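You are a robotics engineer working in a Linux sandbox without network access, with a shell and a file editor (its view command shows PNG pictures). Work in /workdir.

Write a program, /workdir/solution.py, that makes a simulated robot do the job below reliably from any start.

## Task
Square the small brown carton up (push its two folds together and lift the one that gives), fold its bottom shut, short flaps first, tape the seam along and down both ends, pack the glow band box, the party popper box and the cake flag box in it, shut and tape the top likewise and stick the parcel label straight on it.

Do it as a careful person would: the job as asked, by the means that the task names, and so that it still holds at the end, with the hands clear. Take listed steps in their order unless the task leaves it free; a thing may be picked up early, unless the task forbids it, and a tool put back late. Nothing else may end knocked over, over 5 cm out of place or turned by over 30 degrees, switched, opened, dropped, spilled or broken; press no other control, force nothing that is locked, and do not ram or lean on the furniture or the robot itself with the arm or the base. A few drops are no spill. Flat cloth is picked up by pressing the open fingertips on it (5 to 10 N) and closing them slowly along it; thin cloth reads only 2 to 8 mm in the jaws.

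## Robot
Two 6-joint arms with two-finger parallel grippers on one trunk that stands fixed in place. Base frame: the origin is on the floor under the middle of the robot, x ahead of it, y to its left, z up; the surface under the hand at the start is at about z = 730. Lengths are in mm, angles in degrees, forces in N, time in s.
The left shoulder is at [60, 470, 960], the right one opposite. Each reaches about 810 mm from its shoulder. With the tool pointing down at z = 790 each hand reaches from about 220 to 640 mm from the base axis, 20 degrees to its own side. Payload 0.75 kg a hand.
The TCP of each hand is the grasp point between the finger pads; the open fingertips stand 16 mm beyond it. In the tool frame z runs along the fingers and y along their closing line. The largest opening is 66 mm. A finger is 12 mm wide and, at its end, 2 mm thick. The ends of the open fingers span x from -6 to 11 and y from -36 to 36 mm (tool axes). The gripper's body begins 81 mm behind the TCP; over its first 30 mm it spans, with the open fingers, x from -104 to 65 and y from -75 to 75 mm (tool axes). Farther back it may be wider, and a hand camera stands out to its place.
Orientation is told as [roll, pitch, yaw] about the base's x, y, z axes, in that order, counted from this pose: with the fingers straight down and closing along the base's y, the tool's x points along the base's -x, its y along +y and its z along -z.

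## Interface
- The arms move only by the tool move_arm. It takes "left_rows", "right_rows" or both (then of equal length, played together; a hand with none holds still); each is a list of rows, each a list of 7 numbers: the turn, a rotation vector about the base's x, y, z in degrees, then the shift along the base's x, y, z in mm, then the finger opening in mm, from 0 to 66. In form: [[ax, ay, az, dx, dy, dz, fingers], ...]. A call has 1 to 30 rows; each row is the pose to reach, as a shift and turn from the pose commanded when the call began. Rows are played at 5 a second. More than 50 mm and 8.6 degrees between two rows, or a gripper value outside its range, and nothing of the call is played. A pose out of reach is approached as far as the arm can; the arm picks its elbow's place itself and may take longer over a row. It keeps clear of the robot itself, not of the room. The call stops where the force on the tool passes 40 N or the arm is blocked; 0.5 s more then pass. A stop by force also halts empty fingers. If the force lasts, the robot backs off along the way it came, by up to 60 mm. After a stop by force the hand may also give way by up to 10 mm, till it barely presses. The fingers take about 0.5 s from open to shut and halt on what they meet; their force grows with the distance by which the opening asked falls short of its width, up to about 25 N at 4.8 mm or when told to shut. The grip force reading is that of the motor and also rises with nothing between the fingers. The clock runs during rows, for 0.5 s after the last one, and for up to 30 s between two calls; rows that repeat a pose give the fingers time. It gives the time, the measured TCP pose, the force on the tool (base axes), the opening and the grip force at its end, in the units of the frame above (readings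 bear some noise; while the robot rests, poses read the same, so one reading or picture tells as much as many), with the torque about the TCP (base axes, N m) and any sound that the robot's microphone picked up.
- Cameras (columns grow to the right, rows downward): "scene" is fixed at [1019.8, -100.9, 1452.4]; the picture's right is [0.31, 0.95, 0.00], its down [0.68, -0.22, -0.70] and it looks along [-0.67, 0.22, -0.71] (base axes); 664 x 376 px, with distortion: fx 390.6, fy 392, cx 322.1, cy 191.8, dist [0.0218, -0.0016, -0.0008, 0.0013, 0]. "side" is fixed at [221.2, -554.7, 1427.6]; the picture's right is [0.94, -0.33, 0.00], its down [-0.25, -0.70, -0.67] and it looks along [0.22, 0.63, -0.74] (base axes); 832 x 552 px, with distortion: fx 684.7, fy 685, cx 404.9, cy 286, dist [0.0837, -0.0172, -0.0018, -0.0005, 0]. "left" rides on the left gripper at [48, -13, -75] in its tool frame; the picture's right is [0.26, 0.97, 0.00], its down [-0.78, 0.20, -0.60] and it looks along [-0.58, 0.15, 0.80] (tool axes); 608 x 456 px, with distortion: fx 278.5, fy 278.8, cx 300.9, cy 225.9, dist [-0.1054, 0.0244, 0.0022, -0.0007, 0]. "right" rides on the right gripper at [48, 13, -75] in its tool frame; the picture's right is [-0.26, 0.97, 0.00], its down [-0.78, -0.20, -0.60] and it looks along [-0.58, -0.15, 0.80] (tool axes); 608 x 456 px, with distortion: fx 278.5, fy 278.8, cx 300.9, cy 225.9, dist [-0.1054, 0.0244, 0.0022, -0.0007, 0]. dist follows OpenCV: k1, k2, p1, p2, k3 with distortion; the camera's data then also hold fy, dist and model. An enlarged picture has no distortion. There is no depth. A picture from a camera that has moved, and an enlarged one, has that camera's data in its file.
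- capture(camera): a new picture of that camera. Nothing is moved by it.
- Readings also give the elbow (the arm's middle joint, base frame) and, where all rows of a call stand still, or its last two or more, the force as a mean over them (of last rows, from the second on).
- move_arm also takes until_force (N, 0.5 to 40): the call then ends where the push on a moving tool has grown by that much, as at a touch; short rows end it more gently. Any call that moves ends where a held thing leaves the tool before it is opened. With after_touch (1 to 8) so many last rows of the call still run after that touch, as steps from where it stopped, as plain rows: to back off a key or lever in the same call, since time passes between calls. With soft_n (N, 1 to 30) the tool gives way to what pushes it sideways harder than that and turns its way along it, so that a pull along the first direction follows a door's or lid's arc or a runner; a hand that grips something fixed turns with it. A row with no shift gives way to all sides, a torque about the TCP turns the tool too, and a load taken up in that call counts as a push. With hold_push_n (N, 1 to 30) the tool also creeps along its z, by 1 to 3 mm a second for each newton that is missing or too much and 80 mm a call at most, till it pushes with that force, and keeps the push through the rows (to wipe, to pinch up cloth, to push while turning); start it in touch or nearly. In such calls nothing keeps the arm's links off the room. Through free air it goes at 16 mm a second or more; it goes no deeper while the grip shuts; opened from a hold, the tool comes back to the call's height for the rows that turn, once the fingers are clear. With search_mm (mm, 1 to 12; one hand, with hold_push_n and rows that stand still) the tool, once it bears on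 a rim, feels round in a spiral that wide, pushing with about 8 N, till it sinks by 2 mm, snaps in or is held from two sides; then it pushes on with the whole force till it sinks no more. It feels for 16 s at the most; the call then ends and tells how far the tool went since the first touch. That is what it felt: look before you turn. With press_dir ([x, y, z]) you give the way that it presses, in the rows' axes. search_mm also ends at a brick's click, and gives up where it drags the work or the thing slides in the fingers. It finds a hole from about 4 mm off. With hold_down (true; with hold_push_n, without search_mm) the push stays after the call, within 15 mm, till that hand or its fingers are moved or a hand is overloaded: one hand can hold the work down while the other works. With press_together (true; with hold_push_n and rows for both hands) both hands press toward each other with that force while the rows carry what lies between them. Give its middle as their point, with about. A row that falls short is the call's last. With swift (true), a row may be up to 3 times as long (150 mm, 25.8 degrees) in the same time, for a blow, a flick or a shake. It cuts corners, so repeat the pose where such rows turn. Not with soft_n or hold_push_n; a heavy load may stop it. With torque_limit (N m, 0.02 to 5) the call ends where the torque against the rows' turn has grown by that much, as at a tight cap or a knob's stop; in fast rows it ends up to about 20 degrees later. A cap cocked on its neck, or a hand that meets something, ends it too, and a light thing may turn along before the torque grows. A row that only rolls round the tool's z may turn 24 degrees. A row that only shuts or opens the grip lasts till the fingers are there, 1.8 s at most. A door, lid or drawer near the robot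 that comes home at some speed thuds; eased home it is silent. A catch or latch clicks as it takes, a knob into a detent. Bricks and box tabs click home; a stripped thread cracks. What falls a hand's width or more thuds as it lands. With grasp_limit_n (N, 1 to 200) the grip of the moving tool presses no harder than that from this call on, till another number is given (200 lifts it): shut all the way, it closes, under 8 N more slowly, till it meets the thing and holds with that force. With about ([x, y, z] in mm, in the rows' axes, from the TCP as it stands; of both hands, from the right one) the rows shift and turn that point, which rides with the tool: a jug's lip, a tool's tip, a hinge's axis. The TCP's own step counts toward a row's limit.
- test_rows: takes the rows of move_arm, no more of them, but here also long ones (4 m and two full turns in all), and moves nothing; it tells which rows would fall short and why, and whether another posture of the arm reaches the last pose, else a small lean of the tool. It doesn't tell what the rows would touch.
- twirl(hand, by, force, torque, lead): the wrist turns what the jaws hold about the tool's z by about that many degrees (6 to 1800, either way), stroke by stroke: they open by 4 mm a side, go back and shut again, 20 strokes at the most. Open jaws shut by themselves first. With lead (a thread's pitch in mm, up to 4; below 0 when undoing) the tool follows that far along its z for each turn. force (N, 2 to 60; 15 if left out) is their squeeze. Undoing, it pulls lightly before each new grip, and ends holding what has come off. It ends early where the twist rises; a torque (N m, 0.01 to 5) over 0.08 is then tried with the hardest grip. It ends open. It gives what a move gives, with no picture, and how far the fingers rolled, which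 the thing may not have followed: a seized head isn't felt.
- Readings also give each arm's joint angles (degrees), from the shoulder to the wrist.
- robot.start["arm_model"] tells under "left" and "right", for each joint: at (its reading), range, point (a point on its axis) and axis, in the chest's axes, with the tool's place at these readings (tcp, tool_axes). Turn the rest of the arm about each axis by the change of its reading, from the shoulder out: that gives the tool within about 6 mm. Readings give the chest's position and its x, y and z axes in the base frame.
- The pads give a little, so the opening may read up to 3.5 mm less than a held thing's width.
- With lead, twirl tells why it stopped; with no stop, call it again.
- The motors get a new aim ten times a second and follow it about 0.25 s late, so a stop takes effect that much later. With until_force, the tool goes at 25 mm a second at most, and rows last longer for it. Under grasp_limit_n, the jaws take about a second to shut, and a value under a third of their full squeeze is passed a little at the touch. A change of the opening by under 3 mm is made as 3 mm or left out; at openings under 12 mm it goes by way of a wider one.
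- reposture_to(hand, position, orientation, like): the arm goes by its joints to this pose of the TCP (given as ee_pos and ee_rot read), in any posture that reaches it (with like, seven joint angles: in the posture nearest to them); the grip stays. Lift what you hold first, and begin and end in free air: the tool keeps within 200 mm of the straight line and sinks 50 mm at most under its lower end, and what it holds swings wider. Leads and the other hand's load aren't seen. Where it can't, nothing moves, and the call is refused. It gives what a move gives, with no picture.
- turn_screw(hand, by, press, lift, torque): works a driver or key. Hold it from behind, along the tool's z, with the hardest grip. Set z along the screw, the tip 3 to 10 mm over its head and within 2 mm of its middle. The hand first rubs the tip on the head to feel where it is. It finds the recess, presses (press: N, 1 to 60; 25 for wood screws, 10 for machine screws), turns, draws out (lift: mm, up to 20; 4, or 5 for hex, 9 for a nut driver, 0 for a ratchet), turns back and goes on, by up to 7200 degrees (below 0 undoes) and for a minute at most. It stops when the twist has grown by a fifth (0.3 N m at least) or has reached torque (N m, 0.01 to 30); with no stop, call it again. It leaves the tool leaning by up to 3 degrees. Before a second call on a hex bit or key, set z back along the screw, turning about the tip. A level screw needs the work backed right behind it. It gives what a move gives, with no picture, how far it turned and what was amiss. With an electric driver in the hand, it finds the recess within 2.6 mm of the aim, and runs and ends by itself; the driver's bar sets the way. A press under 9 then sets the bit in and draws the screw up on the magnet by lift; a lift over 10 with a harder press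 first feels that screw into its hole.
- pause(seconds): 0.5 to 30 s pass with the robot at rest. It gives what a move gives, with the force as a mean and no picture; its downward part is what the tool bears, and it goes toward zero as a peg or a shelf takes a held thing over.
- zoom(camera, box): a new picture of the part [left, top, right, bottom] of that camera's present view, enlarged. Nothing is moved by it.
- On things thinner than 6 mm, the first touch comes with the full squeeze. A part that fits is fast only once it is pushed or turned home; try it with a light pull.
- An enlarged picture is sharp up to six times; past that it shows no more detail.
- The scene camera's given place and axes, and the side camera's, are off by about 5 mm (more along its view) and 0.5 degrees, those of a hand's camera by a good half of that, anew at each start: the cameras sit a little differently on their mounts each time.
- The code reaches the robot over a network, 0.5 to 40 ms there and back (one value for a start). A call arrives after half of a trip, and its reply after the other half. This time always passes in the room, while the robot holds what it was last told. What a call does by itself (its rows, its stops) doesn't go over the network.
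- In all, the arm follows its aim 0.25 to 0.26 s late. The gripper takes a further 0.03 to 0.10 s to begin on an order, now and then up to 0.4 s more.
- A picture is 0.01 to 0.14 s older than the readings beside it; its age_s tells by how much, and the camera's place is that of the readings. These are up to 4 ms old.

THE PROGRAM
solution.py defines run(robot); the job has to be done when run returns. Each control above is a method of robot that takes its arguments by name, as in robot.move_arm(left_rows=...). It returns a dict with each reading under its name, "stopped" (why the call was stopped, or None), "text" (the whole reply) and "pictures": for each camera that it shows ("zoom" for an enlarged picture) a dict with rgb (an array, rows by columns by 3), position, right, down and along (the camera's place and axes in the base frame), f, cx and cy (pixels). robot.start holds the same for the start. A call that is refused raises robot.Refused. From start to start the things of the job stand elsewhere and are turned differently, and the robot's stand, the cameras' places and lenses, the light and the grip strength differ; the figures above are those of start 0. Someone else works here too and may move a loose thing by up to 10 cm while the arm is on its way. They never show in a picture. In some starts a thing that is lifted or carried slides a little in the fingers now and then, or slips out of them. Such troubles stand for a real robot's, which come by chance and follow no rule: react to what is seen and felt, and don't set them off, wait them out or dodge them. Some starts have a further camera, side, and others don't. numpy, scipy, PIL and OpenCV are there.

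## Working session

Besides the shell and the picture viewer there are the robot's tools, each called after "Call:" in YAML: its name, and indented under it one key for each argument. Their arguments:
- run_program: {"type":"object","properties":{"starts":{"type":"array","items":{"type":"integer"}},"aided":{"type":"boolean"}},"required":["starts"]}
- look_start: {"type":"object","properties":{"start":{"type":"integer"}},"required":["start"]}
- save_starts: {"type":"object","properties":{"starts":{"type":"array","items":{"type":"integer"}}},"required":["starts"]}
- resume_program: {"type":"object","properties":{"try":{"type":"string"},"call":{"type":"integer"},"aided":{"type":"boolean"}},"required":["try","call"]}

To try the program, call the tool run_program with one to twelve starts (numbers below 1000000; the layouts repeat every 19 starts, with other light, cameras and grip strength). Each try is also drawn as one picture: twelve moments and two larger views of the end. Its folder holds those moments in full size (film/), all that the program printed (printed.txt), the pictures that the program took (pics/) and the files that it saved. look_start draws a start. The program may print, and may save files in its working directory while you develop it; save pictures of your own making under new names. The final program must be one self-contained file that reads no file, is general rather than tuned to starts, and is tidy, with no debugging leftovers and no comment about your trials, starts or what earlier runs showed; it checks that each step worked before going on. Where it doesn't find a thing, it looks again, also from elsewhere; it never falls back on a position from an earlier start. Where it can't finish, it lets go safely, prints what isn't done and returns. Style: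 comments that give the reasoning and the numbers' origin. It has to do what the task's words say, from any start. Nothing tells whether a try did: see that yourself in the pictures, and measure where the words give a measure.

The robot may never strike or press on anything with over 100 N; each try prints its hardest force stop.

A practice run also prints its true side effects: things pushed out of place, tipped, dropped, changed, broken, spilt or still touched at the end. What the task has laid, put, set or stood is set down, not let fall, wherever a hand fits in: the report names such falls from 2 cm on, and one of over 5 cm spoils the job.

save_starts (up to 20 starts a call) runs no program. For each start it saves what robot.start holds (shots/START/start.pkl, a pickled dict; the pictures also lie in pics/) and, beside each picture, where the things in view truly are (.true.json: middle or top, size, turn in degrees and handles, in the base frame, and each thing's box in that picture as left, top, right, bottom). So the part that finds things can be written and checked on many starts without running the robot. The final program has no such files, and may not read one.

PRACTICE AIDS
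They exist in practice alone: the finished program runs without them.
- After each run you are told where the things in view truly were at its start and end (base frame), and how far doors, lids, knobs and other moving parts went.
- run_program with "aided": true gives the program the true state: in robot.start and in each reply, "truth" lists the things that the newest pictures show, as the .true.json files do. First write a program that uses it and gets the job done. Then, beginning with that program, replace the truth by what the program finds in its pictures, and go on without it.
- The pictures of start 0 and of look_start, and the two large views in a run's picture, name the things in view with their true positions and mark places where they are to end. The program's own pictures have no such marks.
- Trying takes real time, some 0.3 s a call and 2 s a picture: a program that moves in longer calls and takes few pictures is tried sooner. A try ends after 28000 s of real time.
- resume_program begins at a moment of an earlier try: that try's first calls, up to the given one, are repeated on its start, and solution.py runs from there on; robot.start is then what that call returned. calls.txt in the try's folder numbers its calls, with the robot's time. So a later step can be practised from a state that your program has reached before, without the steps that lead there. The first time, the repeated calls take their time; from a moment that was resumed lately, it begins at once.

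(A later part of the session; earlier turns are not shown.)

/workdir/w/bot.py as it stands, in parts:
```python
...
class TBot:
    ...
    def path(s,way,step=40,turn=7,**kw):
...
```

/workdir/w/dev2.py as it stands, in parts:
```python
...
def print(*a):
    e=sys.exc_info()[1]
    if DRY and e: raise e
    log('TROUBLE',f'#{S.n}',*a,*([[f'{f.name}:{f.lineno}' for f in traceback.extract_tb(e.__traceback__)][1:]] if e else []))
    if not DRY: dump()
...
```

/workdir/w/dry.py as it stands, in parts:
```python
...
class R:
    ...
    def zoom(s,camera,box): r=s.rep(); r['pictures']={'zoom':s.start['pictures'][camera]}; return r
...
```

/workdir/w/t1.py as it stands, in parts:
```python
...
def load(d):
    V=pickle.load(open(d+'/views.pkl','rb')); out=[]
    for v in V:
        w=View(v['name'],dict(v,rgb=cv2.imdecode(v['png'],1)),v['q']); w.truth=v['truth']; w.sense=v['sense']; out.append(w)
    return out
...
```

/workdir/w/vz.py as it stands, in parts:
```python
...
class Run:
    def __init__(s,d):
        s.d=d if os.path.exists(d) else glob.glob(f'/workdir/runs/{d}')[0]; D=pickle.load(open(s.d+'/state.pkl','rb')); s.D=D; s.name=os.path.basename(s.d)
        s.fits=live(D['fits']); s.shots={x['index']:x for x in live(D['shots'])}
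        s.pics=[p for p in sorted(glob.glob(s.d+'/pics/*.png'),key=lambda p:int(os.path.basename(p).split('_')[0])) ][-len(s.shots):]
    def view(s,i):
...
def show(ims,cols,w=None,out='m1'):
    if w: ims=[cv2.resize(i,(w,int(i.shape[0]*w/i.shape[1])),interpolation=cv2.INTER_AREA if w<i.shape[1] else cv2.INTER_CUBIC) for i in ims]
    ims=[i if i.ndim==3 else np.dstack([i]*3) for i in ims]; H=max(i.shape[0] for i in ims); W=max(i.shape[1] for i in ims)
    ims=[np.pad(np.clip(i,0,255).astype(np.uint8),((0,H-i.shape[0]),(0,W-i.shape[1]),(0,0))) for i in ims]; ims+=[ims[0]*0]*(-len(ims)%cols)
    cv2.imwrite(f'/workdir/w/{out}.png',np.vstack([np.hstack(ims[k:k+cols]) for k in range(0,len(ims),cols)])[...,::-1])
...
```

Call:
run_program:
  starts: [42,43,44,45,46,48,49,50]

```text
start 42: the program ran to its end; ended at 1243 s after 662 calls; force stops 0; side effects: none; picture: runs/099_start42/film.png
truly, at the start (base frame, mm): small brown carton middle [342.0, 74.0, 732.0], turned -99.0 degrees; glow band box middle [302.0, -244.0, 757.0], turned -2.0 degrees; small brown carton inside top [298.0, 81.0, 808.0], turned -99.0 degrees; party popper box middle [323.0, 374.0, 760.0], turned -105.0 degrees; cake flag box middle [241.0, 397.0, 755.0], turned -105.0 degrees; parcel label middle [434.0, 344.0, 814.0], turned -105.0 degrees; small brown carton back wall middle [317.0, -74.0, 741.0], turned to 178.0 degrees (shut 90.0, open 0.0); small brown carton back bottom flap middle [230.0, -59.0, 741.0], turned to 0.0 degrees (shut 90.0, open 0.0); small brown carton front bottom flap middle [254.0, 88.0, 732.0], turned to 0.0 degrees (shut 90.0, open 0.0); small brown carton left wall middle [348.0, 109.0, 738.0], turned to 2.0 degrees (shut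 90.0, open 0.0); small brown carton left bottom flap middle [264.0, 122.0, 738.0], turned to 0.0 degrees (shut 90.0, open 0.0); small brown carton back top flap middle [405.0, -88.0, 741.0], turned to 0.0 degrees (shut 90.0, open 0.0); small brown carton front top flap middle [429.0, 60.0, 732.0], turned to 0.0 degrees (shut 90.0, open 0.0); small brown carton left top flap middle [431.0, 95.0, 738.0], turned to 0.0 degrees (shut 90.0, open 0.0); small brown carton right top flap middle [396.0, -122.0, 734.0], turned to -0.0 degrees (shut 90.0, open 0.0); label feeder middle [459.0, 337.0, 776.0], turned -105.0 degrees
truly, at the end (base frame, mm): small brown carton middle [430.0, -4.0, 782.0], turned -97.0 degrees; glow band box middle [307.0, 6.0, 755.0], turned -98.0 degrees; small brown carton inside top [354.0, 6.0, 738.0], turned -97.0 degrees; party popper box middle [372.0, -53.0, 758.0], turned 84.0 degrees; cake flag box middle [383.0, 60.0, 753.0], turned 83.0 degrees; parcel label middle [390.0, -2.0, 835.0], turned 174.0 degrees; small brown carton right top flap middle [342.0, -70.0, 829.0], turned to 90.0 degrees (shut 90.0, open 0.0); small brown carton left top flap middle [364.0, 76.0, 829.0], turned to 90.0 degrees (shut 90.0, open 0.0); small brown carton back top flap middle [315.0, 4.0, 833.0], turned to 90.3 degrees (shut 90.0, open 0.0); small brown carton front top flap middle [392.0, 1.0, 833.0], turned to 90.3 degrees (shut 90.0, open 0.0); small brown carton right wall middle [339.0, -108.0, 782.0], turned to 87.4 degrees (shut 90.0, open 0.0); small brown carton left wall middle [368.0, 114.0, 782.0], turned to 87.4 degrees (shut 90.0, open 0.0); small brown carton back wall middle [277.0, 9.0, 782.0], turned to 92.6 degrees (shut 90.0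, open 0.0); small brown carton left bottom flap middle [365.0, 76.0, 735.0], turned to 89.7 degrees (shut 90.0, open 0.0); red tape gun middle [362.0, -367.0, 768.0], turned -1.0 degrees; small brown carton back bottom flap middle [315.0, 4.0, 732.0], turned to 90.0 degrees (shut 90.0, open 0.0)
truly, parts that move: small brown carton back wall turns from 90 (shut) to 0 (open) degrees: 178 at the start, 45 to 178 on the way, 92.6 at the end; small brown carton back bottom flap turns from 90 (shut) to 0 (open) degrees: 0 at the start, 0 to 90.3 on the way, 90 at the end; small brown carton front bottom flap turns from 90 (shut) to 0 (open) degrees: 0 at the start, 0 to 90.3 on the way, 90 at the end; small brown carton left wall turns from 90 (shut) to 0 (open) degrees: 2 at the start, 2 to 135 on the way, 87.4 at the end; small brown carton left bottom flap turns from 90 (shut) to 0 (open) degrees: 0 at the start, 0 to 126.1 on the way, 89.7 at the end; small brown carton back top flap turns from 90 (shut) to 0 (open) degrees: 0 at the start, -23.7 to 90.3 on the way, 90.3 at the end; small brown carton front top flap turns from 90 (shut) to 0 (open) degrees: 0 at the start, -23 to 90.3 on the way, 90.3 at the end; small brown carton left top flap turns from 90 (shut) to 0 (open) degrees: 0 at the start, -0.5 to 123.2 on the way, 90 at the end
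The parcel is packed, taped and labelled.

start 43: the program ran to its end; ended at 1242 s after 640 calls; force stops 0; side effects: none; picture: runs/099_start43/film.png
truly, at the start (base frame, mm): small brown carton middle [317.0, 84.0, 732.0], turned -75.0 degrees; glow band box middle [329.0, -228.0, 757.0], turned 1.0 degrees; small brown carton inside top [274.0, 73.0, 808.0], turned -75.0 degrees; party popper box middle [448.0, 334.0, 760.0], turned 88.0 degrees; cake flag box middle [533.0, 331.0, 755.0], turned 88.0 degrees; parcel label middle [333.0, 337.0, 814.0], turned 88.0 degrees; small brown carton back wall middle [355.0, -61.0, 741.0], turned to 178.0 degrees (shut 90.0, open 0.0); small brown carton back bottom flap middle [269.0, -84.0, 741.0], turned to 0.0 degrees (shut 90.0, open 0.0); label feeder middle [307.0, 338.0, 776.0], turned 88.0 degrees; small brown carton front bottom flap middle [231.0, 61.0, 732.0], turned to 0.0 degrees (shut 90.0, open 0.0); small brown carton left bottom flap middle [226.0, 96.0, 738.0], turned to 0.0 degrees (shut 90.0, open 0.0); small brown carton left wall middle [308.0, 118.0, 738.0], turned to 2.0 degrees (shut 90.0, open 0.0); small brown carton back top flap middle [441.0, -38.0, 741.0], turned to 0.0 degrees (shut 90.0, open 0.0); small brown carton front top flap middle [403.0, 107.0, 732.0], turned to 0.0 degrees (shut 90.0, open 0.0); small brown carton left top flap middle [390.0, 140.0, 738.0], turned to 0.0 degrees (shut 90.0, open 0.0); small brown carton right top flap middle [446.0, -73.0, 734.0], turned to -0.0 degrees (shut 90.0, open 0.0)
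truly, at the end (base frame, mm): small brown carton middle [445.0, -51.0, 782.0], turned -121.0 degrees; glow band box middle [338.0, 7.0, 755.0], turned -119.0 degrees; small brown carton inside top [379.0, -12.0, 738.0], turned -121.0 degrees; party popper box middle [373.0, -73.0, 758.0], turned -119.0 degrees; cake flag box middle [428.0, 27.0, 753.0], turned -122.0 degrees; parcel label middle [348.0, 5.0, 835.0], turned 149.0 degrees; small brown carton right top flap middle [339.0, -76.0, 829.0], turned to 89.9 degrees (shut 90.0, open 0.0); small brown carton left top flap middle [416.0, 50.0, 829.0], turned to 89.9 degrees (shut 90.0, open 0.0); small brown carton back top flap middle [344.0, 5.0, 833.0], turned to 90.2 degrees (shut 90.0, open 0.0); small brown carton front top flap middle [412.0, -32.0, 833.0], turned to 90.2 degrees (shut 90.0, open 0.0); small brown carton right wall middle [320.0, -109.0, 782.0], turned to 88.8 degrees (shut 90.0, open 0.0); small brown carton left wall middle [435.0, 83.0, 782.0], turned to 88.8 degrees (shut 90.0, open 0.0); small brown carton back wall middle [311.0, 25.0, 782.0], turned to 91.2 degrees (shut 90.0, open 0.0); red tape gun middle [389.0, -348.0, 768.0], turned 2.0 degrees; label feeder middle [308.0, 338.0, 776.0], turned 88.0 degrees; small brown carton left bottom flap middle [416.0, 50.0, 735.0], turned to 89.7 degrees (shut 90.0, open 0.0)
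truly, parts that move: small brown carton back wall turns from 90 (shut) to 0 (open) degrees: 178 at the start, 45 to 178 on the way, 91.2 at the end; small brown carton back bottom flap turns from 90 (shut) to 0 (open) degrees: 0 at the start, 0 to 90.3 on the way, 90 at the end; small brown carton front bottom flap turns from 90 (shut) to 0 (open) degrees: 0 at the start, 0 to 90.3 on the way, 90 at the end; small brown carton left bottom flap turns from 90 (shut) to 0 (open) degrees: 0 at the start, 0 to 123.3 on the way, 89.7 at the end; small brown carton left wall turns from 90 (shut) to 0 (open) degrees: 2 at the start, 2 to 135 on the way, 88.8 at the end; small brown carton back top flap turns from 90 (shut) to 0 (open) degrees: 0 at the start, -23.1 to 90.3 on the way, 90.2 at the end; small brown carton front top flap turns from 90 (shut) to 0 (open) degrees: 0 at the start, -22.4 to 90.3 on the way, 90.2 at the end; small brown carton left top flap turns from 90 (shut) to 0 (open) degrees: 0 at the start, -0.4 to 121.5 on the way, 89.9 at the end
The parcel is packed, taped and labelled.

start 44: the program ran to its end; ended at 1202 s after 632 calls; force stops 0; side effects: none; picture: runs/099_start44/film.png
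truly, at the start (base frame, mm): small brown carton middle [344.0, 94.0, 732.0], turned -84.0 degrees; glow band box middle [448.0, -300.0, 757.0], turned -82.0 degrees; small brown carton inside top [300.0, 89.0, 808.0], turned -84.0 degrees; party popper box middle [474.0, 324.0, 760.0], turned 90.0 degrees; cake flag box middle [559.0, 325.0, 755.0], turned 90.0 degrees; parcel label middle [359.0, 324.0, 814.0], turned 90.0 degrees; small brown carton back wall middle [361.0, -55.0, 741.0], turned to 178.0 degrees (shut 90.0, open 0.0); small brown carton back bottom flap middle [273.0, -65.0, 741.0], turned to 0.0 degrees (shut 90.0, open 0.0); small brown carton right bottom flap middle [280.0, -99.0, 734.0], turned to -0.0 degrees (shut 90.0, open 0.0); small brown carton back top flap middle [449.0, -45.0, 741.0], turned to 0.0 degrees (shut 90.0, open 0.0); small brown carton right top flap middle [449.0, -80.0, 734.0], turned to -0.0 degrees (shut 90.0, open 0.0); label feeder middle [333.0, 324.0, 776.0], turned 90.0 degrees; order board middle [434.0, 324.0, 734.0], turned 90.0 degrees; small brown carton front bottom flap middle [256.0, 84.0, 732.0], turned to 0.0 degrees (shut 90.0, open 0.0); small brown carton left wall middle [340.0, 129.0, 738.0], turned to 2.0 degrees (shut 90.0, open 0.0); small brown carton front top flap middle [432.0, 104.0, 732.0], turned to 0.0 degrees (shut 90.0, open 0.0)
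truly, at the end (base frame, mm): small brown carton middle [443.0, -57.0, 782.0], turned -121.0 degrees; glow band box middle [336.0, 10.0, 755.0], turned 58.0 degrees; small brown carton inside top [377.0, -17.0, 738.0], turned -121.0 degrees; party popper box middle [370.0, -78.0, 758.0], turned -120.0 degrees; cake flag box middle [425.0, 24.0, 753.0], turned -120.0 degrees; parcel label middle [350.0, -4.0, 835.0], turned 149.0 degrees; small brown carton right top flap middle [339.0, -82.0, 829.0], turned to 90.0 degrees (shut 90.0, open 0.0); small brown carton left top flap middle [414.0, 45.0, 829.0], turned to 89.9 degrees (shut 90.0, open 0.0); small brown carton back top flap middle [343.0, 0.0, 833.0], turned to 90.3 degrees (shut 90.0, open 0.0); small brown carton front top flap middle [410.0, -37.0, 833.0], turned to 90.3 degrees (shut 90.0, open 0.0); small brown carton right wall middle [320.0, -115.0, 782.0], turned to 89.1 degrees (shut 90.0, open 0.0); small brown carton left wall middle [433.0, 78.0, 782.0], turned to 89.1 degrees (shut 90.0, open 0.0); small brown carton back wall middle [310.0, 20.0, 782.0], turned to 90.9 degrees (shut 90.0, open 0.0); label feeder middle [333.0, 324.0, 776.0], turned 90.0 degrees; small brown carton left bottom flap middle [414.0, 45.0, 735.0], turned to 89.7 degrees (shut 90.0, open 0.0); small brown carton right bottom flap middle [339.0, -82.0, 735.0], turned to 89.7 degrees (shut 90.0, open 0.0)
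truly, parts that move: small brown carton back wall turns from 90 (shut) to 0 (open) degrees: 178 at the start, 45 to 178 on the way, 90.9 at the end; small brown carton back bottom flap turns from 90 (shut) to 0 (open) degrees: 0 at the start, 0 to 90.3 on the way, 90 at the end; small brown carton right bottom flap turns from 90 (shut) to 0 (open) degrees: -0 at the start, -0 to 118.7 on the way, 89.7 at the end; small brown carton back top flap turns from 90 (shut) to 0 (open) degrees: 0 at the start, -23 to 90.3 on the way, 90.3 at the end; small brown carton right top flap turns from 90 (shut) to 0 (open) degrees: -0 at the start, -0.3 to 123.7 on the way, 90 at the end; small brown carton front bottom flap turns from 90 (shut) to 0 (open) degrees: 0 at the start, 0 to 90.3 on the way, 90 at the end; small brown carton left wall turns from 90 (shut) to 0 (open) degrees: 2 at the start, 2 to 135 on the way, 89.1 at the end; small brown carton front top flap turns from 90 (shut) to 0 (open) degrees: 0 at the start, -22.1 to 90.3 on the way, 90.3 at the end
The parcel is packed, taped and labelled.

start 45: the program ran to its end; ended at 1246 s after 640 calls; force stops 0; side effects: none; picture: runs/099_start45/film.png
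truly, at the start (base frame, mm): small brown carton middle [380.0, 105.0, 732.0], turned -90.0 degrees; glow band box middle [350.0, -225.0, 757.0], turned 0.0 degrees; small brown carton inside top [335.0, 105.0, 808.0], turned -90.0 degrees; party popper box middle [360.0, 335.0, 760.0], turned -90.0 degrees; cake flag box middle [275.0, 335.0, 755.0], turned -90.0 degrees; parcel label middle [475.0, 335.0, 814.0], turned -90.0 degrees; label feeder middle [501.0, 335.0, 776.0], turned -90.0 degrees; order board middle [400.0, 335.0, 734.0], turned -90.0 degrees; small brown carton back bottom flap middle [291.0, -45.0, 741.0], turned to 0.0 degrees (shut 90.0, open 0.0); small brown carton right bottom flap middle [295.0, -80.0, 734.0], turned to -0.0 degrees (shut 90.0, open 0.0); small brown carton back wall middle [380.0, -45.0, 741.0], turned to 178.0 degrees (shut 90.0, open 0.0); small brown carton left wall middle [380.0, 140.0, 738.0], turned to 2.0 degrees (shut 90.0, open 0.0); small brown carton left bottom flap middle [295.0, 140.0, 738.0], turned to 0.0 degrees (shut 90.0, open 0.0); small brown carton right wall middle [380.0, -80.0, 734.0], turned to 2.0 degrees (shut 90.0, open 0.0); small brown carton left top flap middle [465.0, 140.0, 738.0], turned to 0.0 degrees (shut 90.0, open 0.0); small brown carton front bottom flap middle [291.0, 105.0, 732.0], turned to 0.0 degrees (shut 90.0, open 0.0)
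truly, at the end (base frame, mm): small brown carton middle [432.0, -7.0, 782.0], turned -98.0 degrees; glow band box middle [306.0, 9.0, 755.0], turned -95.0 degrees; small brown carton inside top [356.0, 4.0, 738.0], turned -98.0 degrees; party popper box middle [374.0, -56.0, 758.0], turned 84.0 degrees; cake flag box middle [385.0, 56.0, 753.0], turned 83.0 degrees; parcel label middle [387.0, -1.0, 835.0], turned 173.0 degrees; small brown carton left top flap middle [367.0, 74.0, 829.0], turned to 90.0 degrees (shut 90.0, open 0.0); small brown carton right top flap middle [345.0, -72.0, 829.0], turned to 90.0 degrees (shut 90.0, open 0.0); small brown carton back top flap middle [317.0, 4.0, 833.0], turned to 90.3 degrees (shut 90.0, open 0.0); small brown carton front top flap middle [395.0, -2.0, 833.0], turned to 90.3 degrees (shut 90.0, open 0.0); small brown carton left wall middle [371.0, 112.0, 782.0], turned to 87.9 degrees (shut 90.0, open 0.0); small brown carton right wall middle [341.0, -110.0, 782.0], turned to 87.9 degrees (shut 90.0, open 0.0); small brown carton back wall middle [279.0, 9.0, 782.0], turned to 92.1 degrees (shut 90.0, open 0.0); small brown carton left bottom flap middle [367.0, 74.0, 735.0], turned to 89.7 degrees (shut 90.0, open 0.0); red tape gun middle [409.0, -345.0, 768.0], turned 1.0 degrees; small brown carton back bottom flap middle [317.0, 4.0, 732.0], turned to 90.0 degrees (shut 90.0, open 0.0)
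truly, parts that move: small brown carton back bottom flap turns from 90 (shut) to 0 (open) degrees: 0 at the start, 0 to 90.3 on the way, 90 at the end; small brown carton right bottom flap turns from 90 (shut) to 0 (open) degrees: -0 at the start, -0 to 121 on the way, 89.7 at the end; small brown carton back wall turns from 90 (shut) to 0 (open) degrees: 178 at the start, 45 to 178 on the way, 92.1 at the end; small brown carton left wall turns from 90 (shut) to 0 (open) degrees: 2 at the start, 2 to 135 on the way, 87.9 at the end; small brown carton left bottom flap turns from 90 (shut) to 0 (open) degrees: 0 at the start, 0 to 127.1 on the way, 89.7 at the end; small brown carton right wall turns from 90 (shut) to 0 (open) degrees: 2 at the start, 2 to 135 on the way, 87.9 at the end; small brown carton left top flap turns from 90 (shut) to 0 (open) degrees: 0 at the start, -1.6 to 117.4 on the way, 90 at the end; small brown carton front bottom flap turns from 90 (shut) to 0 (open) degrees: 0 at the start, 0 to 90.3 on the way, 90 at the end
The parcel is packed, taped and labelled.

start 46: the program ran to its end; ended at 1312 s after 726 calls; force stops 0; side effects: none; picture: runs/099_start46/film.png
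truly, at the start (base frame, mm): small brown carton middle [380.0, 105.0, 732.0], turned -90.0 degrees; glow band box middle [516.0, -326.0, 757.0], turned -103.0 degrees; small brown carton inside top [335.0, 105.0, 808.0], turned -90.0 degrees; party popper box middle [360.0, 335.0, 760.0], turned -90.0 degrees; cake flag box middle [275.0, 335.0, 755.0], turned -90.0 degrees; parcel label middle [475.0, 335.0, 814.0], turned -90.0 degrees; label feeder middle [501.0, 335.0, 776.0], turned -90.0 degrees; order board middle [400.0, 335.0, 734.0], turned -90.0 degrees; small brown carton back bottom flap middle [291.0, -45.0, 741.0], turned to 0.0 degrees (shut 90.0, open 0.0); small brown carton back wall middle [380.0, -45.0, 741.0], turned to 178.0 degrees (shut 90.0, open 0.0); small brown carton front bottom flap middle [291.0, 105.0, 732.0], turned to 0.0 degrees (shut 90.0, open 0.0); small brown carton left bottom flap middle [295.0, 140.0, 738.0], turned to 0.0 degrees (shut 90.0, open 0.0); yellow birthday t-shirt middle [350.0, 619.0, 758.0], its own corners (two of the hem, then the upper outer ends) [[287.0, 637.0, 732.0], [316.0, 550.0, 732.0], [346.0, 523.0, 731.0], [306.0, 701.0, 731.0]], the middle of its top edge [450.0, 598.0, 732.0], 20% lying open; small brown carton left wall middle [380.0, 140.0, 738.0], turned to 2.0 degrees (shut 90.0, open 0.0); small brown carton back top flap middle [469.0, -45.0, 741.0], turned to 0.0 degrees (shut 90.0, open 0.0); small brown carton front top flap middle [469.0, 105.0, 732.0], turned to 0.0 degrees (shut 90.0, open 0.0)
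truly, at the end (base frame, mm): small brown carton middle [428.0, 0.0, 782.0], turned -97.0 degrees; glow band box middle [304.0, 11.0, 755.0], turned 82.0 degrees; small brown carton inside top [352.0, 9.0, 738.0], turned -97.0 degrees; party popper box middle [370.0, -46.0, 758.0], turned 84.0 degrees; cake flag box middle [377.0, 65.0, 753.0], turned 84.0 degrees; parcel label middle [385.0, 1.0, 835.0], turned 175.0 degrees; small brown carton left top flap middle [361.0, 79.0, 829.0], turned to 90.0 degrees (shut 90.0, open 0.0); small brown carton right top flap middle [341.0, -67.0, 829.0], turned to 90.0 degrees (shut 90.0, open 0.0); small brown carton back top flap middle [312.0, 7.0, 833.0], turned to 90.3 degrees (shut 90.0, open 0.0); small brown carton front top flap middle [390.0, 4.0, 833.0], turned to 90.3 degrees (shut 90.0, open 0.0); small brown carton left wall middle [364.0, 117.0, 782.0], turned to 87.5 degrees (shut 90.0, open 0.0); small brown carton right wall middle [338.0, -106.0, 782.0], turned to 87.5 degrees (shut 90.0, open 0.0); small brown carton back wall middle [274.0, 11.0, 782.0], turned to 92.5 degrees (shut 90.0, open 0.0); small brown carton left bottom flap middle [361.0, 79.0, 735.0], turned to 89.7 degrees (shut 90.0, open 0.0); small brown carton back bottom flap middle [312.0, 7.0, 732.0], turned to 90.0 degrees (shut 90.0, open 0.0); small brown carton front bottom flap middle [390.0, 4.0, 732.0], turned to 90.0 degrees (shut 90.0, open 0.0)
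truly, parts that move: small brown carton back bottom flap turns from 90 (shut) to 0 (open) degrees: 0 at the start, 0 to 90.3 on the way, 90 at the end; small brown carton back wall turns from 90 (shut) to 0 (open) degrees: 178 at the start, 45 to 178 on the way, 92.5 at the end; small brown carton front bottom flap turns from 90 (shut) to 0 (open) degrees: 0 at the start, 0 to 90.3 on the way, 90 at the end; small brown carton left bottom flap turns from 90 (shut) to 0 (open) degrees: 0 at the start, 0 to 130.2 on the way, 89.7 at the end; small brown carton left wall turns from 90 (shut) to 0 (open) degrees: 2 at the start, 2 to 135 on the way, 87.5 at the end; small brown carton back top flap turns from 90 (shut) to 0 (open) degrees: 0 at the start, -20.4 to 90.3 on the way, 90.3 at the end; small brown carton front top flap turns from 90 (shut) to 0 (open) degrees: 0 at the start, -22.2 to 90.3 on the way, 90.3 at the end; small brown carton left top flap turns from 90 (shut) to 0 (open) degrees: 0 at the start, -0.3 to 123.8 on the way, 90 at the end
The parcel is packed, taped and labelled.

start 48: the program ran to its end; ended at 1281 s after 660 calls; force stops 0; side effects: none; picture: runs/099_start48/film.png
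truly, at the start (base frame, mm): small brown carton middle [347.0, 59.0, 732.0], turned -102.0 degrees; glow band box middle [312.0, -261.0, 757.0], turned -11.0 degrees; small brown carton inside top [303.0, 68.0, 808.0], turned -102.0 degrees; party popper box middle [321.0, 323.0, 760.0], turned -86.0 degrees; cake flag box middle [236.0, 317.0, 755.0], turned -86.0 degrees; parcel label middle [435.0, 330.0, 814.0], turned -86.0 degrees; label feeder middle [461.0, 332.0, 776.0], turned -86.0 degrees; small brown carton back wall middle [317.0, -88.0, 741.0], turned to 178.0 degrees (shut 90.0, open 0.0); small brown carton back bottom flap middle [230.0, -70.0, 741.0], turned to 0.0 degrees (shut 90.0, open 0.0); small brown carton front bottom flap middle [260.0, 77.0, 732.0], turned to 0.0 degrees (shut 90.0, open 0.0); small brown carton left wall middle [354.0, 93.0, 738.0], turned to 2.0 degrees (shut 90.0, open 0.0); small brown carton left bottom flap middle [271.0, 110.0, 738.0], turned to 0.0 degrees (shut 90.0, open 0.0); order board middle [360.0, 326.0, 734.0], turned -86.0 degrees; small brown carton right wall middle [310.0, -122.0, 734.0], turned to 2.0 degrees (shut 90.0, open 0.0); small brown carton back top flap middle [404.0, -106.0, 741.0], turned to 0.0 degrees (shut 90.0, open 0.0); small brown carton front top flap middle [434.0, 41.0, 732.0], turned to 0.0 degrees (shut 90.0, open 0.0)
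truly, at the end (base frame, mm): small brown carton middle [427.0, 5.0, 782.0], turned -95.0 degrees; glow band box middle [305.0, 11.0, 755.0], turned -100.0 degrees; small brown carton inside top [350.0, 12.0, 738.0], turned -95.0 degrees; party popper box middle [369.0, -45.0, 758.0], turned 85.0 degrees; cake flag box middle [372.0, 67.0, 753.0], turned 88.0 degrees; parcel label middle [381.0, 5.0, 835.0], turned 176.0 degrees; small brown carton right top flap middle [342.0, -64.0, 829.0], turned to 90.0 degrees (shut 90.0, open 0.0); small brown carton left top flap middle [358.0, 82.0, 829.0], turned to 90.0 degrees (shut 90.0, open 0.0); small brown carton back top flap middle [311.0, 9.0, 833.0], turned to 90.3 degrees (shut 90.0, open 0.0); small brown carton front top flap middle [389.0, 9.0, 833.0], turned to 90.3 degrees (shut 90.0, open 0.0); small brown carton right wall middle [340.0, -103.0, 782.0], turned to 87.5 degrees (shut 90.0, open 0.0); small brown carton left wall middle [360.0, 120.0, 782.0], turned to 87.5 degrees (shut 90.0, open 0.0); small brown carton back wall middle [273.0, 12.0, 782.0], turned to 92.5 degrees (shut 90.0, open 0.0); small brown carton left bottom flap middle [358.0, 82.0, 735.0], turned to 89.7 degrees (shut 90.0, open 0.0); small brown carton back bottom flap middle [311.0, 9.0, 732.0], turned to 90.0 degrees (shut 90.0, open 0.0); small brown carton front bottom flap middle [389.0, 9.0, 732.0], turned to 90.0 degrees (shut 90.0, open 0.0)
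truly, parts that move: small brown carton back wall turns from 90 (shut) to 0 (open) degrees: 178 at the start, 45.8 to 178 on the way, 92.5 at the end; small brown carton back bottom flap turns from 90 (shut) to 0 (open) degrees: 0 at the start, 0 to 90.3 on the way, 90 at the end; small brown carton front bottom flap turns from 90 (shut) to 0 (open) degrees: 0 at the start, 0 to 90.3 on the way, 90 at the end; small brown carton left wall turns from 90 (shut) to 0 (open) degrees: 2 at the start, 2 to 134.2 on the way, 87.5 at the end; small brown carton left bottom flap turns from 90 (shut) to 0 (open) degrees: 0 at the start, 0 to 134.2 on the way, 89.7 at the end; small brown carton right wall turns from 90 (shut) to 0 (open) degrees: 2 at the start, 2 to 134.2 on the way, 87.5 at the end; small brown carton back top flap turns from 90 (shut) to 0 (open) degrees: 0 at the start, -24.1 to 90.3 on the way, 90.3 at the end; small brown carton front top flap turns from 90 (shut) to 0 (open) degrees: 0 at the start, -24.7 to 90.3 on the way, 90.3 at the end
The parcel is packed, taped and labelled.

start 49: the program ran to its end; ended at 1225 s after 658 calls; force stops 0; side effects: none; picture: runs/099_start49/film.png
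truly, at the start (base frame, mm): small brown carton middle [395.0, 79.0, 732.0], turned -78.0 degrees; glow band box middle [411.0, -374.0, 757.0], turned 0.0 degrees; small brown carton inside top [351.0, 70.0, 808.0], turned -78.0 degrees; party popper box middle [422.0, 317.0, 760.0], turned -86.0 degrees; cake flag box middle [338.0, 311.0, 755.0], turned -86.0 degrees; parcel label middle [537.0, 325.0, 814.0], turned -86.0 degrees; small brown carton back bottom flap middle [338.0, -86.0, 741.0], turned to 0.0 degrees (shut 90.0, open 0.0); small brown carton back wall middle [425.0, -68.0, 741.0], turned to 178.0 degrees (shut 90.0, open 0.0); small brown carton right bottom flap middle [349.0, -119.0, 734.0], turned to -0.0 degrees (shut 90.0, open 0.0); small brown carton right wall middle [432.0, -102.0, 734.0], turned to 2.0 degrees (shut 90.0, open 0.0); small brown carton front bottom flap middle [308.0, 61.0, 732.0], turned to 0.0 degrees (shut 90.0, open 0.0); small brown carton back top flap middle [512.0, -50.0, 741.0], turned to 0.0 degrees (shut 90.0, open 0.0); small brown carton left bottom flap middle [304.0, 96.0, 738.0], turned to 0.0 degrees (shut 90.0, open 0.0); small brown carton right top flap middle [515.0, -85.0, 734.0], turned to -0.0 degrees (shut 90.0, open 0.0); small brown carton left wall middle [388.0, 113.0, 738.0], turned to 2.0 degrees (shut 90.0, open 0.0); small brown carton front top flap middle [482.0, 97.0, 732.0], turned to 0.0 degrees (shut 90.0, open 0.0)
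truly, at the end (base frame, mm): small brown carton middle [431.0, -3.0, 782.0], turned -96.0 degrees; glow band box middle [308.0, 4.0, 755.0], turned -93.0 degrees; small brown carton inside top [355.0, 6.0, 738.0], turned -96.0 degrees; party popper box middle [373.0, -53.0, 758.0], turned 87.0 degrees; cake flag box middle [381.0, 63.0, 753.0], turned 85.0 degrees; parcel label middle [388.0, -3.0, 835.0], turned 175.0 degrees; small brown carton left top flap middle [364.0, 76.0, 829.0], turned to 89.9 degrees (shut 90.0, open 0.0); small brown carton right top flap middle [345.0, -70.0, 829.0], turned to 89.9 degrees (shut 90.0, open 0.0); small brown carton back top flap middle [316.0, 4.0, 833.0], turned to 90.3 degrees (shut 90.0, open 0.0); small brown carton front top flap middle [393.0, 1.0, 833.0], turned to 90.3 degrees (shut 90.0, open 0.0); small brown carton left wall middle [366.0, 114.0, 782.0], turned to 87.7 degrees (shut 90.0, open 0.0); small brown carton right wall middle [342.0, -108.0, 782.0], turned to 87.7 degrees (shut 90.0, open 0.0); small brown carton back wall middle [278.0, 8.0, 782.0], turned to 92.3 degrees (shut 90.0, open 0.0); small brown carton left bottom flap middle [364.0, 76.0, 735.0], turned to 89.7 degrees (shut 90.0, open 0.0); small brown carton right bottom flap middle [345.0, -70.0, 735.0], turned to 89.7 degrees (shut 90.0, open 0.0); small brown carton back bottom flap middle [316.0, 4.0, 732.0], turned to 90.0 degrees (shut 90.0, open 0.0)
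truly, parts that move: small brown carton back bottom flap turns from 90 (shut) to 0 (open) degrees: 0 at the start, 0 to 90.3 on the way, 90 at the end; small brown carton back wall turns from 90 (shut) to 0 (open) degrees: 178 at the start, 45 to 178 on the way, 92.3 at the end; small brown carton right bottom flap turns from 90 (shut) to 0 (open) degrees: -0 at the start, -0 to 131.3 on the way, 89.7 at the end; small brown carton right wall turns from 90 (shut) to 0 (open) degrees: 2 at the start, 2 to 135 on the way, 87.7 at the end; small brown carton front bottom flap turns from 90 (shut) to 0 (open) degrees: 0 at the start, 0 to 90.3 on the way, 90 at the end; small brown carton back top flap turns from 90 (shut) to 0 (open) degrees: 0 at the start, -24.9 to 90.3 on the way, 90.3 at the end; small brown carton left bottom flap turns from 90 (shut) to 0 (open) degrees: 0 at the start, 0 to 127.6 on the way, 89.7 at the end; small brown carton right top flap turns from 90 (shut) to 0 (open) degrees: -0 at the start, -0.7 to 124.1 on the way, 89.9 at the end
The parcel is packed, taped and labelled.

start 50: the program ran to its end; ended at 1269 s after 662 calls; force stops 0; side effects: none; picture: runs/099_start50/film.png
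truly, at the start (base frame, mm): small brown carton middle [398.0, 81.0, 732.0], turned -99.0 degrees; glow band box middle [365.0, -233.0, 757.0], turned -7.0 degrees; small brown carton inside top [354.0, 88.0, 808.0], turned -99.0 degrees; party popper box middle [386.0, 363.0, 760.0], turned -100.0 degrees; cake flag box middle [302.0, 378.0, 755.0], turned -100.0 degrees; parcel label middle [499.0, 343.0, 814.0], turned -100.0 degrees; small brown carton back wall middle [374.0, -67.0, 741.0], turned to 178.0 degrees (shut 90.0, open 0.0); small brown carton back bottom flap middle [286.0, -53.0, 741.0], turned to 0.0 degrees (shut 90.0, open 0.0); small brown carton right wall middle [368.0, -102.0, 734.0], turned to 2.0 degrees (shut 90.0, open 0.0); small brown carton right bottom flap middle [285.0, -88.0, 734.0], turned to -0.0 degrees (shut 90.0, open 0.0); small brown carton back top flap middle [462.0, -81.0, 741.0], turned to 0.0 degrees (shut 90.0, open 0.0); small brown carton right top flap middle [452.0, -115.0, 734.0], turned to -0.0 degrees (shut 90.0, open 0.0); small brown carton front bottom flap middle [310.0, 95.0, 732.0], turned to 0.0 degrees (shut 90.0, open 0.0); small brown carton left wall middle [404.0, 116.0, 738.0], turned to 2.0 degrees (shut 90.0, open 0.0); small brown carton left bottom flap middle [320.0, 129.0, 738.0], turned to 0.0 degrees (shut 90.0, open 0.0); small brown carton front top flap middle [486.0, 67.0, 732.0], turned to 0.0 degrees (shut 90.0, open 0.0)
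truly, at the end (base frame, mm): small brown carton middle [428.0, -1.0, 782.0], turned -96.0 degrees; glow band box middle [303.0, 9.0, 755.0], turned -96.0 degrees; small brown carton inside top [351.0, 7.0, 738.0], turned -96.0 degrees; party popper box middle [370.0, -52.0, 758.0], turned 86.0 degrees; cake flag box middle [376.0, 61.0, 753.0], turned 86.0 degrees; parcel label middle [384.0, 3.0, 835.0], turned 175.0 degrees; small brown carton left top flap middle [360.0, 77.0, 829.0], turned to 90.0 degrees (shut 90.0, open 0.0); small brown carton right top flap middle [342.0, -69.0, 829.0], turned to 90.0 degrees (shut 90.0, open 0.0); small brown carton back top flap middle [312.0, 4.0, 833.0], turned to 90.3 degrees (shut 90.0, open 0.0); small brown carton front top flap middle [390.0, 3.0, 833.0], turned to 90.3 degrees (shut 90.0, open 0.0); small brown carton left wall middle [362.0, 115.0, 782.0], turned to 87.5 degrees (shut 90.0, open 0.0); small brown carton right wall middle [340.0, -107.0, 782.0], turned to 87.5 degrees (shut 90.0, open 0.0); small brown carton back wall middle [274.0, 8.0, 782.0], turned to 92.5 degrees (shut 90.0, open 0.0); small brown carton left bottom flap middle [360.0, 77.0, 735.0], turned to 89.7 degrees (shut 90.0, open 0.0); small brown carton right bottom flap middle [342.0, -69.0, 735.0], turned to 89.7 degrees (shut 90.0, open 0.0); small brown carton back bottom flap middle [312.0, 4.0, 732.0], turned to 90.0 degrees (shut 90.0, open 0.0)
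truly, parts that move: small brown carton back wall turns from 90 (shut) to 0 (open) degrees: 178 at the start, 45 to 178 on the way, 92.5 at the end; small brown carton back bottom flap turns from 90 (shut) to 0 (open) degrees: 0 at the start, 0 to 90.3 on the way, 90 at the end; small brown carton right wall turns from 90 (shut) to 0 (open) degrees: 2 at the start, 2 to 135 on the way, 87.5 at the end; small brown carton right bottom flap turns from 90 (shut) to 0 (open) degrees: -0 at the start, -0 to 127.9 on the way, 89.7 at the end; small brown carton back top flap turns from 90 (shut) to 0 (open) degrees: 0 at the start, -23.6 to 90.3 on the way, 90.3 at the end; small brown carton right top flap turns from 90 (shut) to 0 (open) degrees: -0 at the start, -0.8 to 124.9 on the way, 90 at the end; small brown carton front bottom flap turns from 90 (shut) to 0 (open) degrees: 0 at the start, 0 to 90.3 on the way, 90 at the end; small brown carton left wall turns from 90 (shut) to 0 (open) degrees: 2 at the start, 2 to 135 on the way, 87.5 at the end
The parcel is packed, taped and labelled.
```

```bash
cd /workdir; cp solution.py w/bak/solution_099.py; cat w/t19.py; cat w/t10.py; ls runs/099_start42 runs/099_start42/film; ls runs/099_start42/pics | sort -n | tail -4; grep -c . runs/099_*/printed.txt
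```

```text
exec(open('/workdir/w/vz.py').read())
ims=[]
for r in sys.argv[1:]:
    R=Run(r); f=[f for f in R.fits if f['kind']=='fit_carton'][-1]
    for v in R.views(f)[:2]: ims.append(crop(draw(v,None,k=3),v,f['true'].c+40*Z,300,3)[40:560])
show(ims[::2]+ims[1::2],len(ims)//2,520)
exec(open('/workdir/w/vz.py').read())
ims=[]
for r in sys.argv[1:]:
    R=Run(r)
    for f in R.fits:
        if f['kind']=='fit_carton' and f['step'] in(7,17) :
            for v in R.views(f)[:2]: ims.append(crop(draw(v,None,k=3),v,f['true'].c+20*Z,320,3)[60:560])
show(ims,2)
runs/099_start42:
calls.txt
film
film.png
pics
printed.txt
solution.py

runs/099_start42/film:
00_0s.png
01_44s.png
02_113s.png
03_141s.png
04_206s.png
05_291s.png
06_409s.png
07_575s.png
08_794s.png
09_930s.png
10_1091s.png
11_1243s.png
715_left.json
715_left.png
716_right.json
716_right.png
runs/099_start42/printed.txt:1
runs/099_start43/printed.txt:1
runs/099_start44/printed.txt:1
runs/099_start45/printed.txt:1
runs/099_start46/printed.txt:1
runs/099_start48/printed.txt:1
runs/099_start49/printed.txt:1
runs/099_start50/printed.txt:1
```

View /workdir/runs/099_start42/film.png

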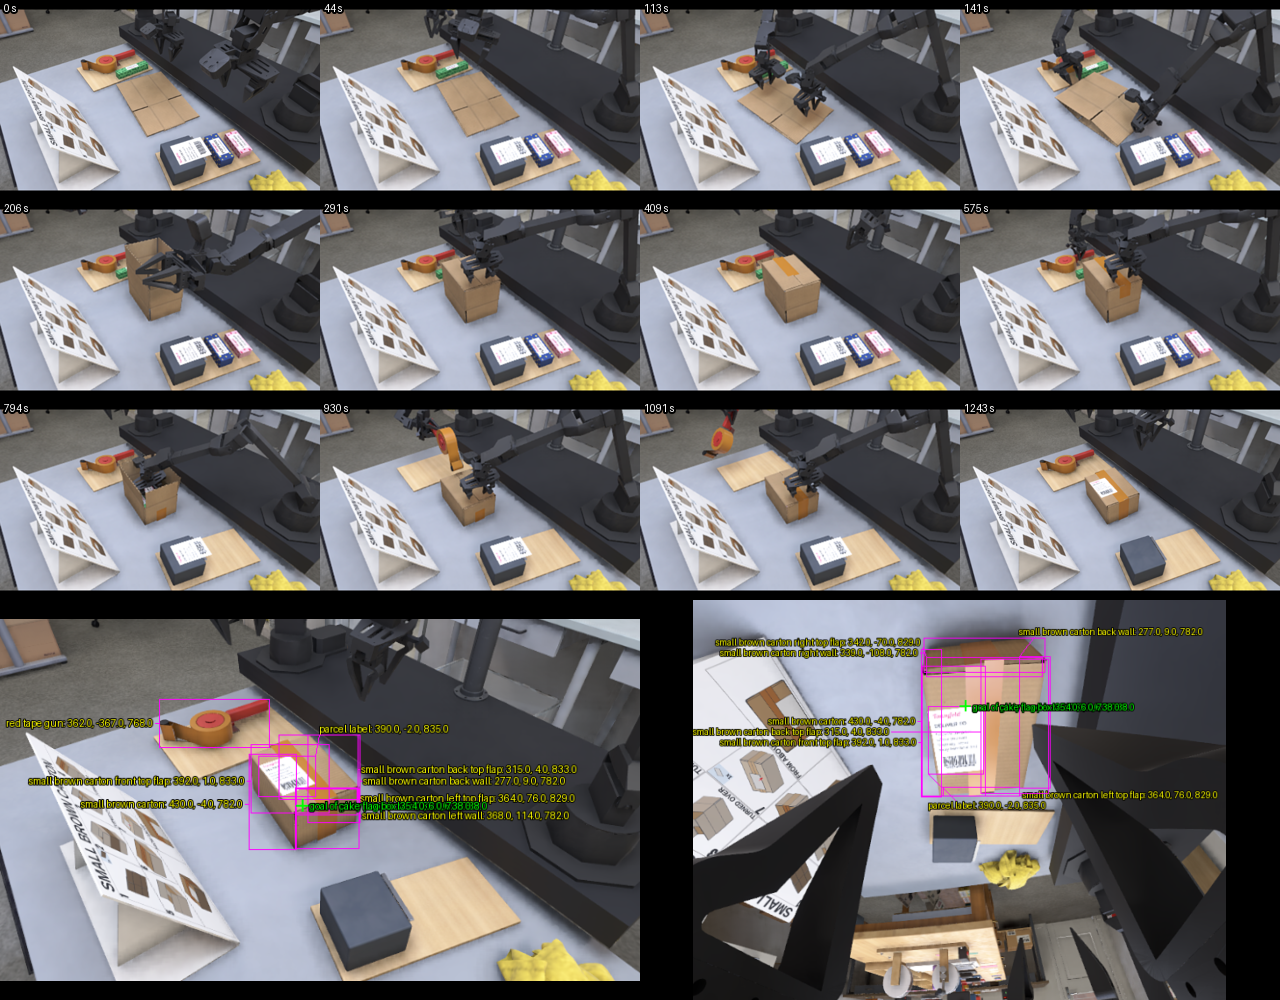

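```bash
cd /workdir; cat > w/t43.py <<'EOF'
"""final pictures of plain runs"""
exec(open('/workdir/w/vz.py').read())
import json
def pic(p):
    j=json.load(open(p[:-4]+'.json')); j=j.get('camera',j) if isinstance(j.get('camera'),dict) else j
    j['rgb']=cv2.imread(p)[...,::-1].copy(); return j
ims=[]
for d in sorted(sum((glob.glob(f'/workdir/runs/{a}') for a in sys.argv[1:]),[])):
    ps=sorted(glob.glob(d+'/pics/*.png'),key=lambda p:int(os.path.basename(p).split('_')[0]))[-2:]
    for p in ps:
        im=cv2.imread(p)[...,::-1].copy(); x0=305+(-8 if 'left' in p else 8)
        im=cv2.resize(im[30:250,x0-115:x0+115],None,fx=1.7,fy=1.7,interpolation=cv2.INTER_CUBIC)
        cv2.putText(im,os.path.basename(d)[4:]+' '+p.split('_')[-1][0],(4,18),0,.6,(255,255,0),2); ims.append(im)
show(ims,4)
EOF
python3 w/t43.py '099_*'
```

```text
(no output)
```

View /workdir/w/m1.png

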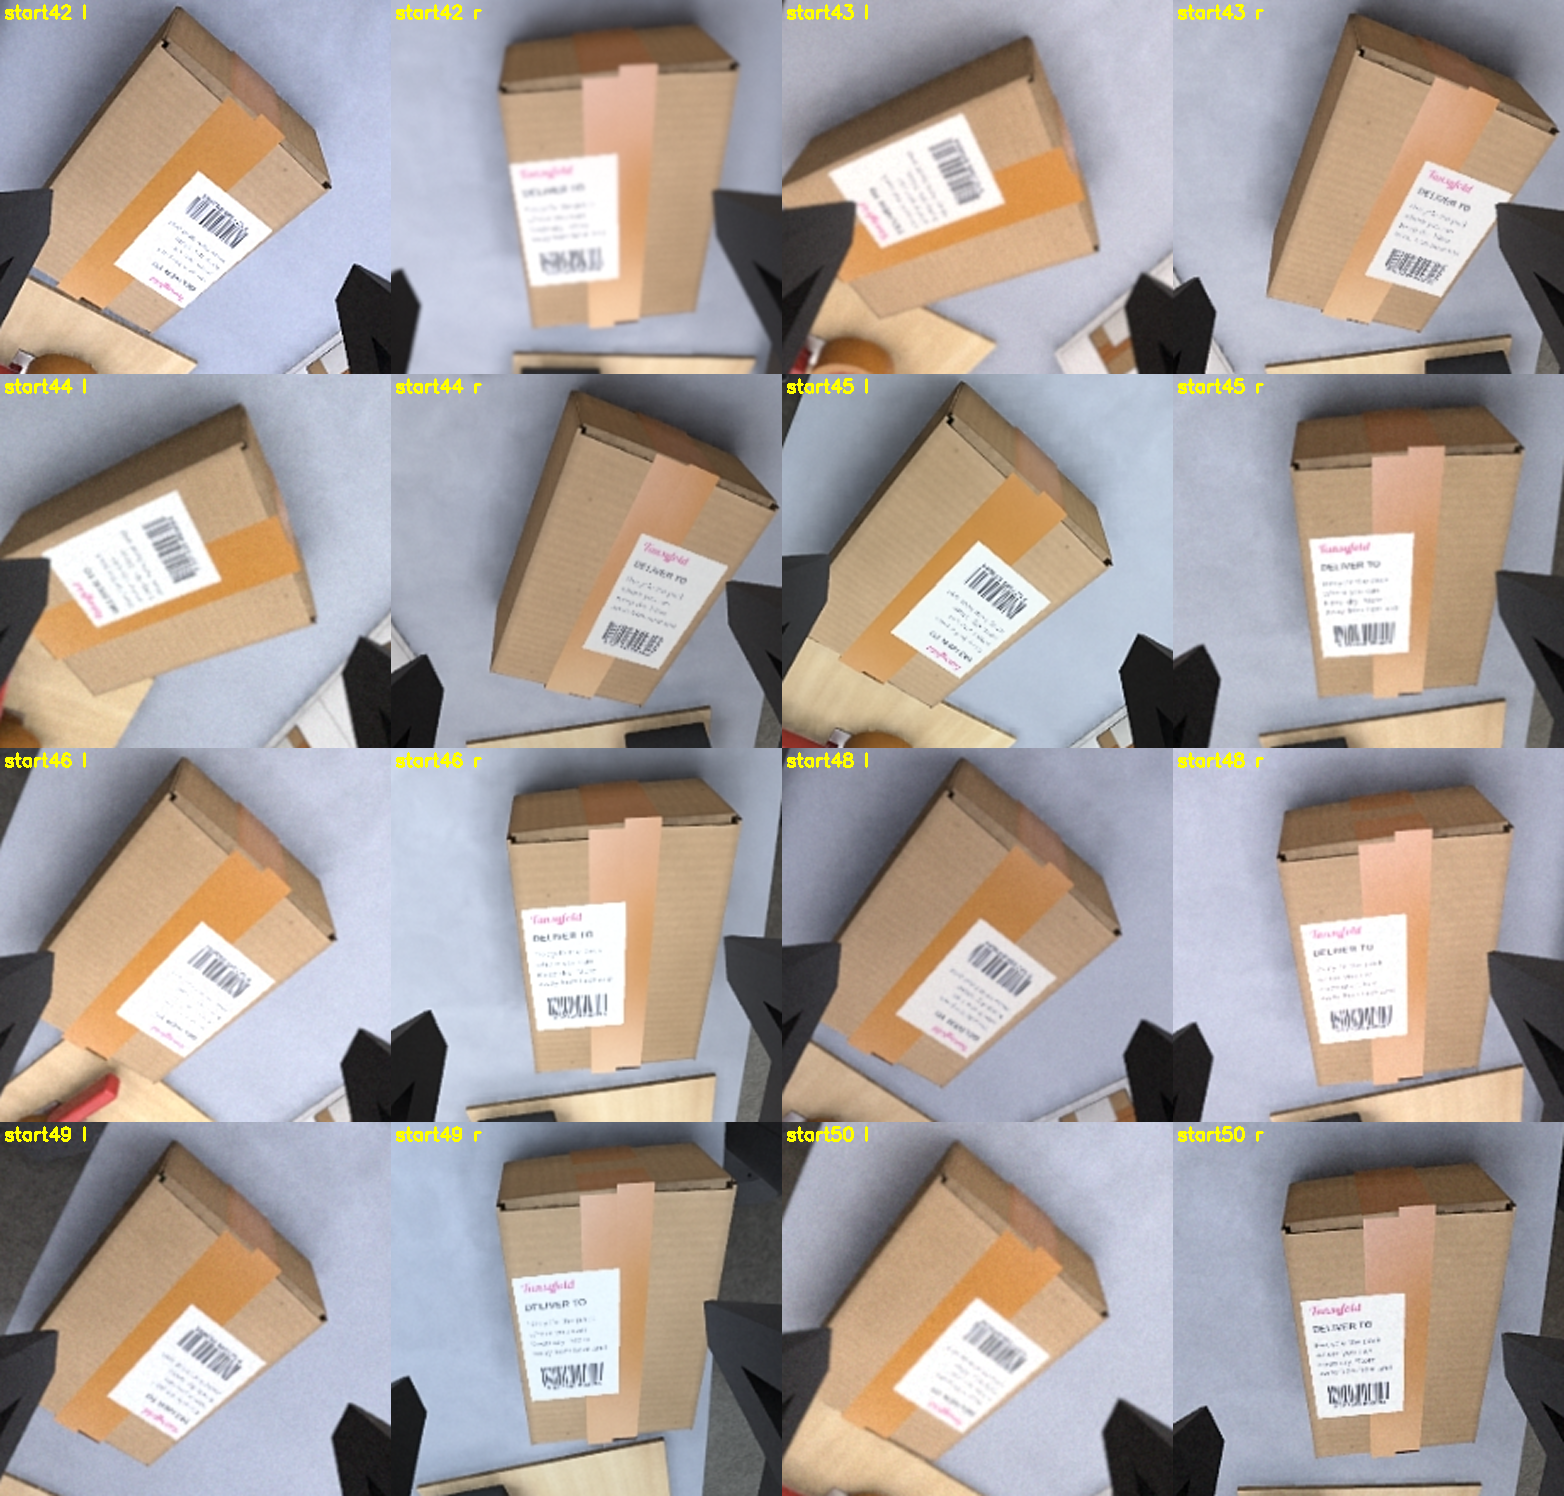

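```bash
cd /workdir; ls runs/*/pics/*zoom*.png 2>/dev/null | head; ls w/*.png | head -50
```

```text
runs/002_start4/pics/001_zoom.png
runs/002_start4/pics/002_zoom.png
runs/002_start4/pics/003_zoom.png
runs/002_start4/pics/004_zoom.png
runs/002_start4/pics/005_zoom.png
runs/003_start0/pics/001_zoom.png
runs/003_start0/pics/002_zoom.png
runs/003_start0/pics/003_zoom.png
runs/003_start0/pics/008_zoom.png
runs/003_start0/pics/015_zoom.png
w/m1.png
w/m2.png
```

```bash
cd /workdir; python3 - <<'EOF'
exec(open('/workdir/w/vz.py').read())
ps=sorted(glob.glob('runs/002_start4/pics/*zoom.png')+glob.glob('runs/003_start0/pics/*zoom.png')); print(ps)
show([cv2.imread(p)[...,::-1] for p in ps[:12]],4,400)
EOF
```

```text
['runs/002_start4/pics/001_zoom.png', 'runs/002_start4/pics/002_zoom.png', 'runs/002_start4/pics/003_zoom.png', 'runs/002_start4/pics/004_zoom.png', 'runs/002_start4/pics/005_zoom.png', 'runs/003_start0/pics/001_zoom.png', 'runs/003_start0/pics/002_zoom.png', 'runs/003_start0/pics/003_zoom.png', 'runs/003_start0/pics/008_zoom.png', 'runs/003_start0/pics/015_zoom.png', 'runs/003_start0/pics/022_zoom.png', 'runs/003_start0/pics/030_zoom.png', 'runs/003_start0/pics/034_zoom.png']
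```

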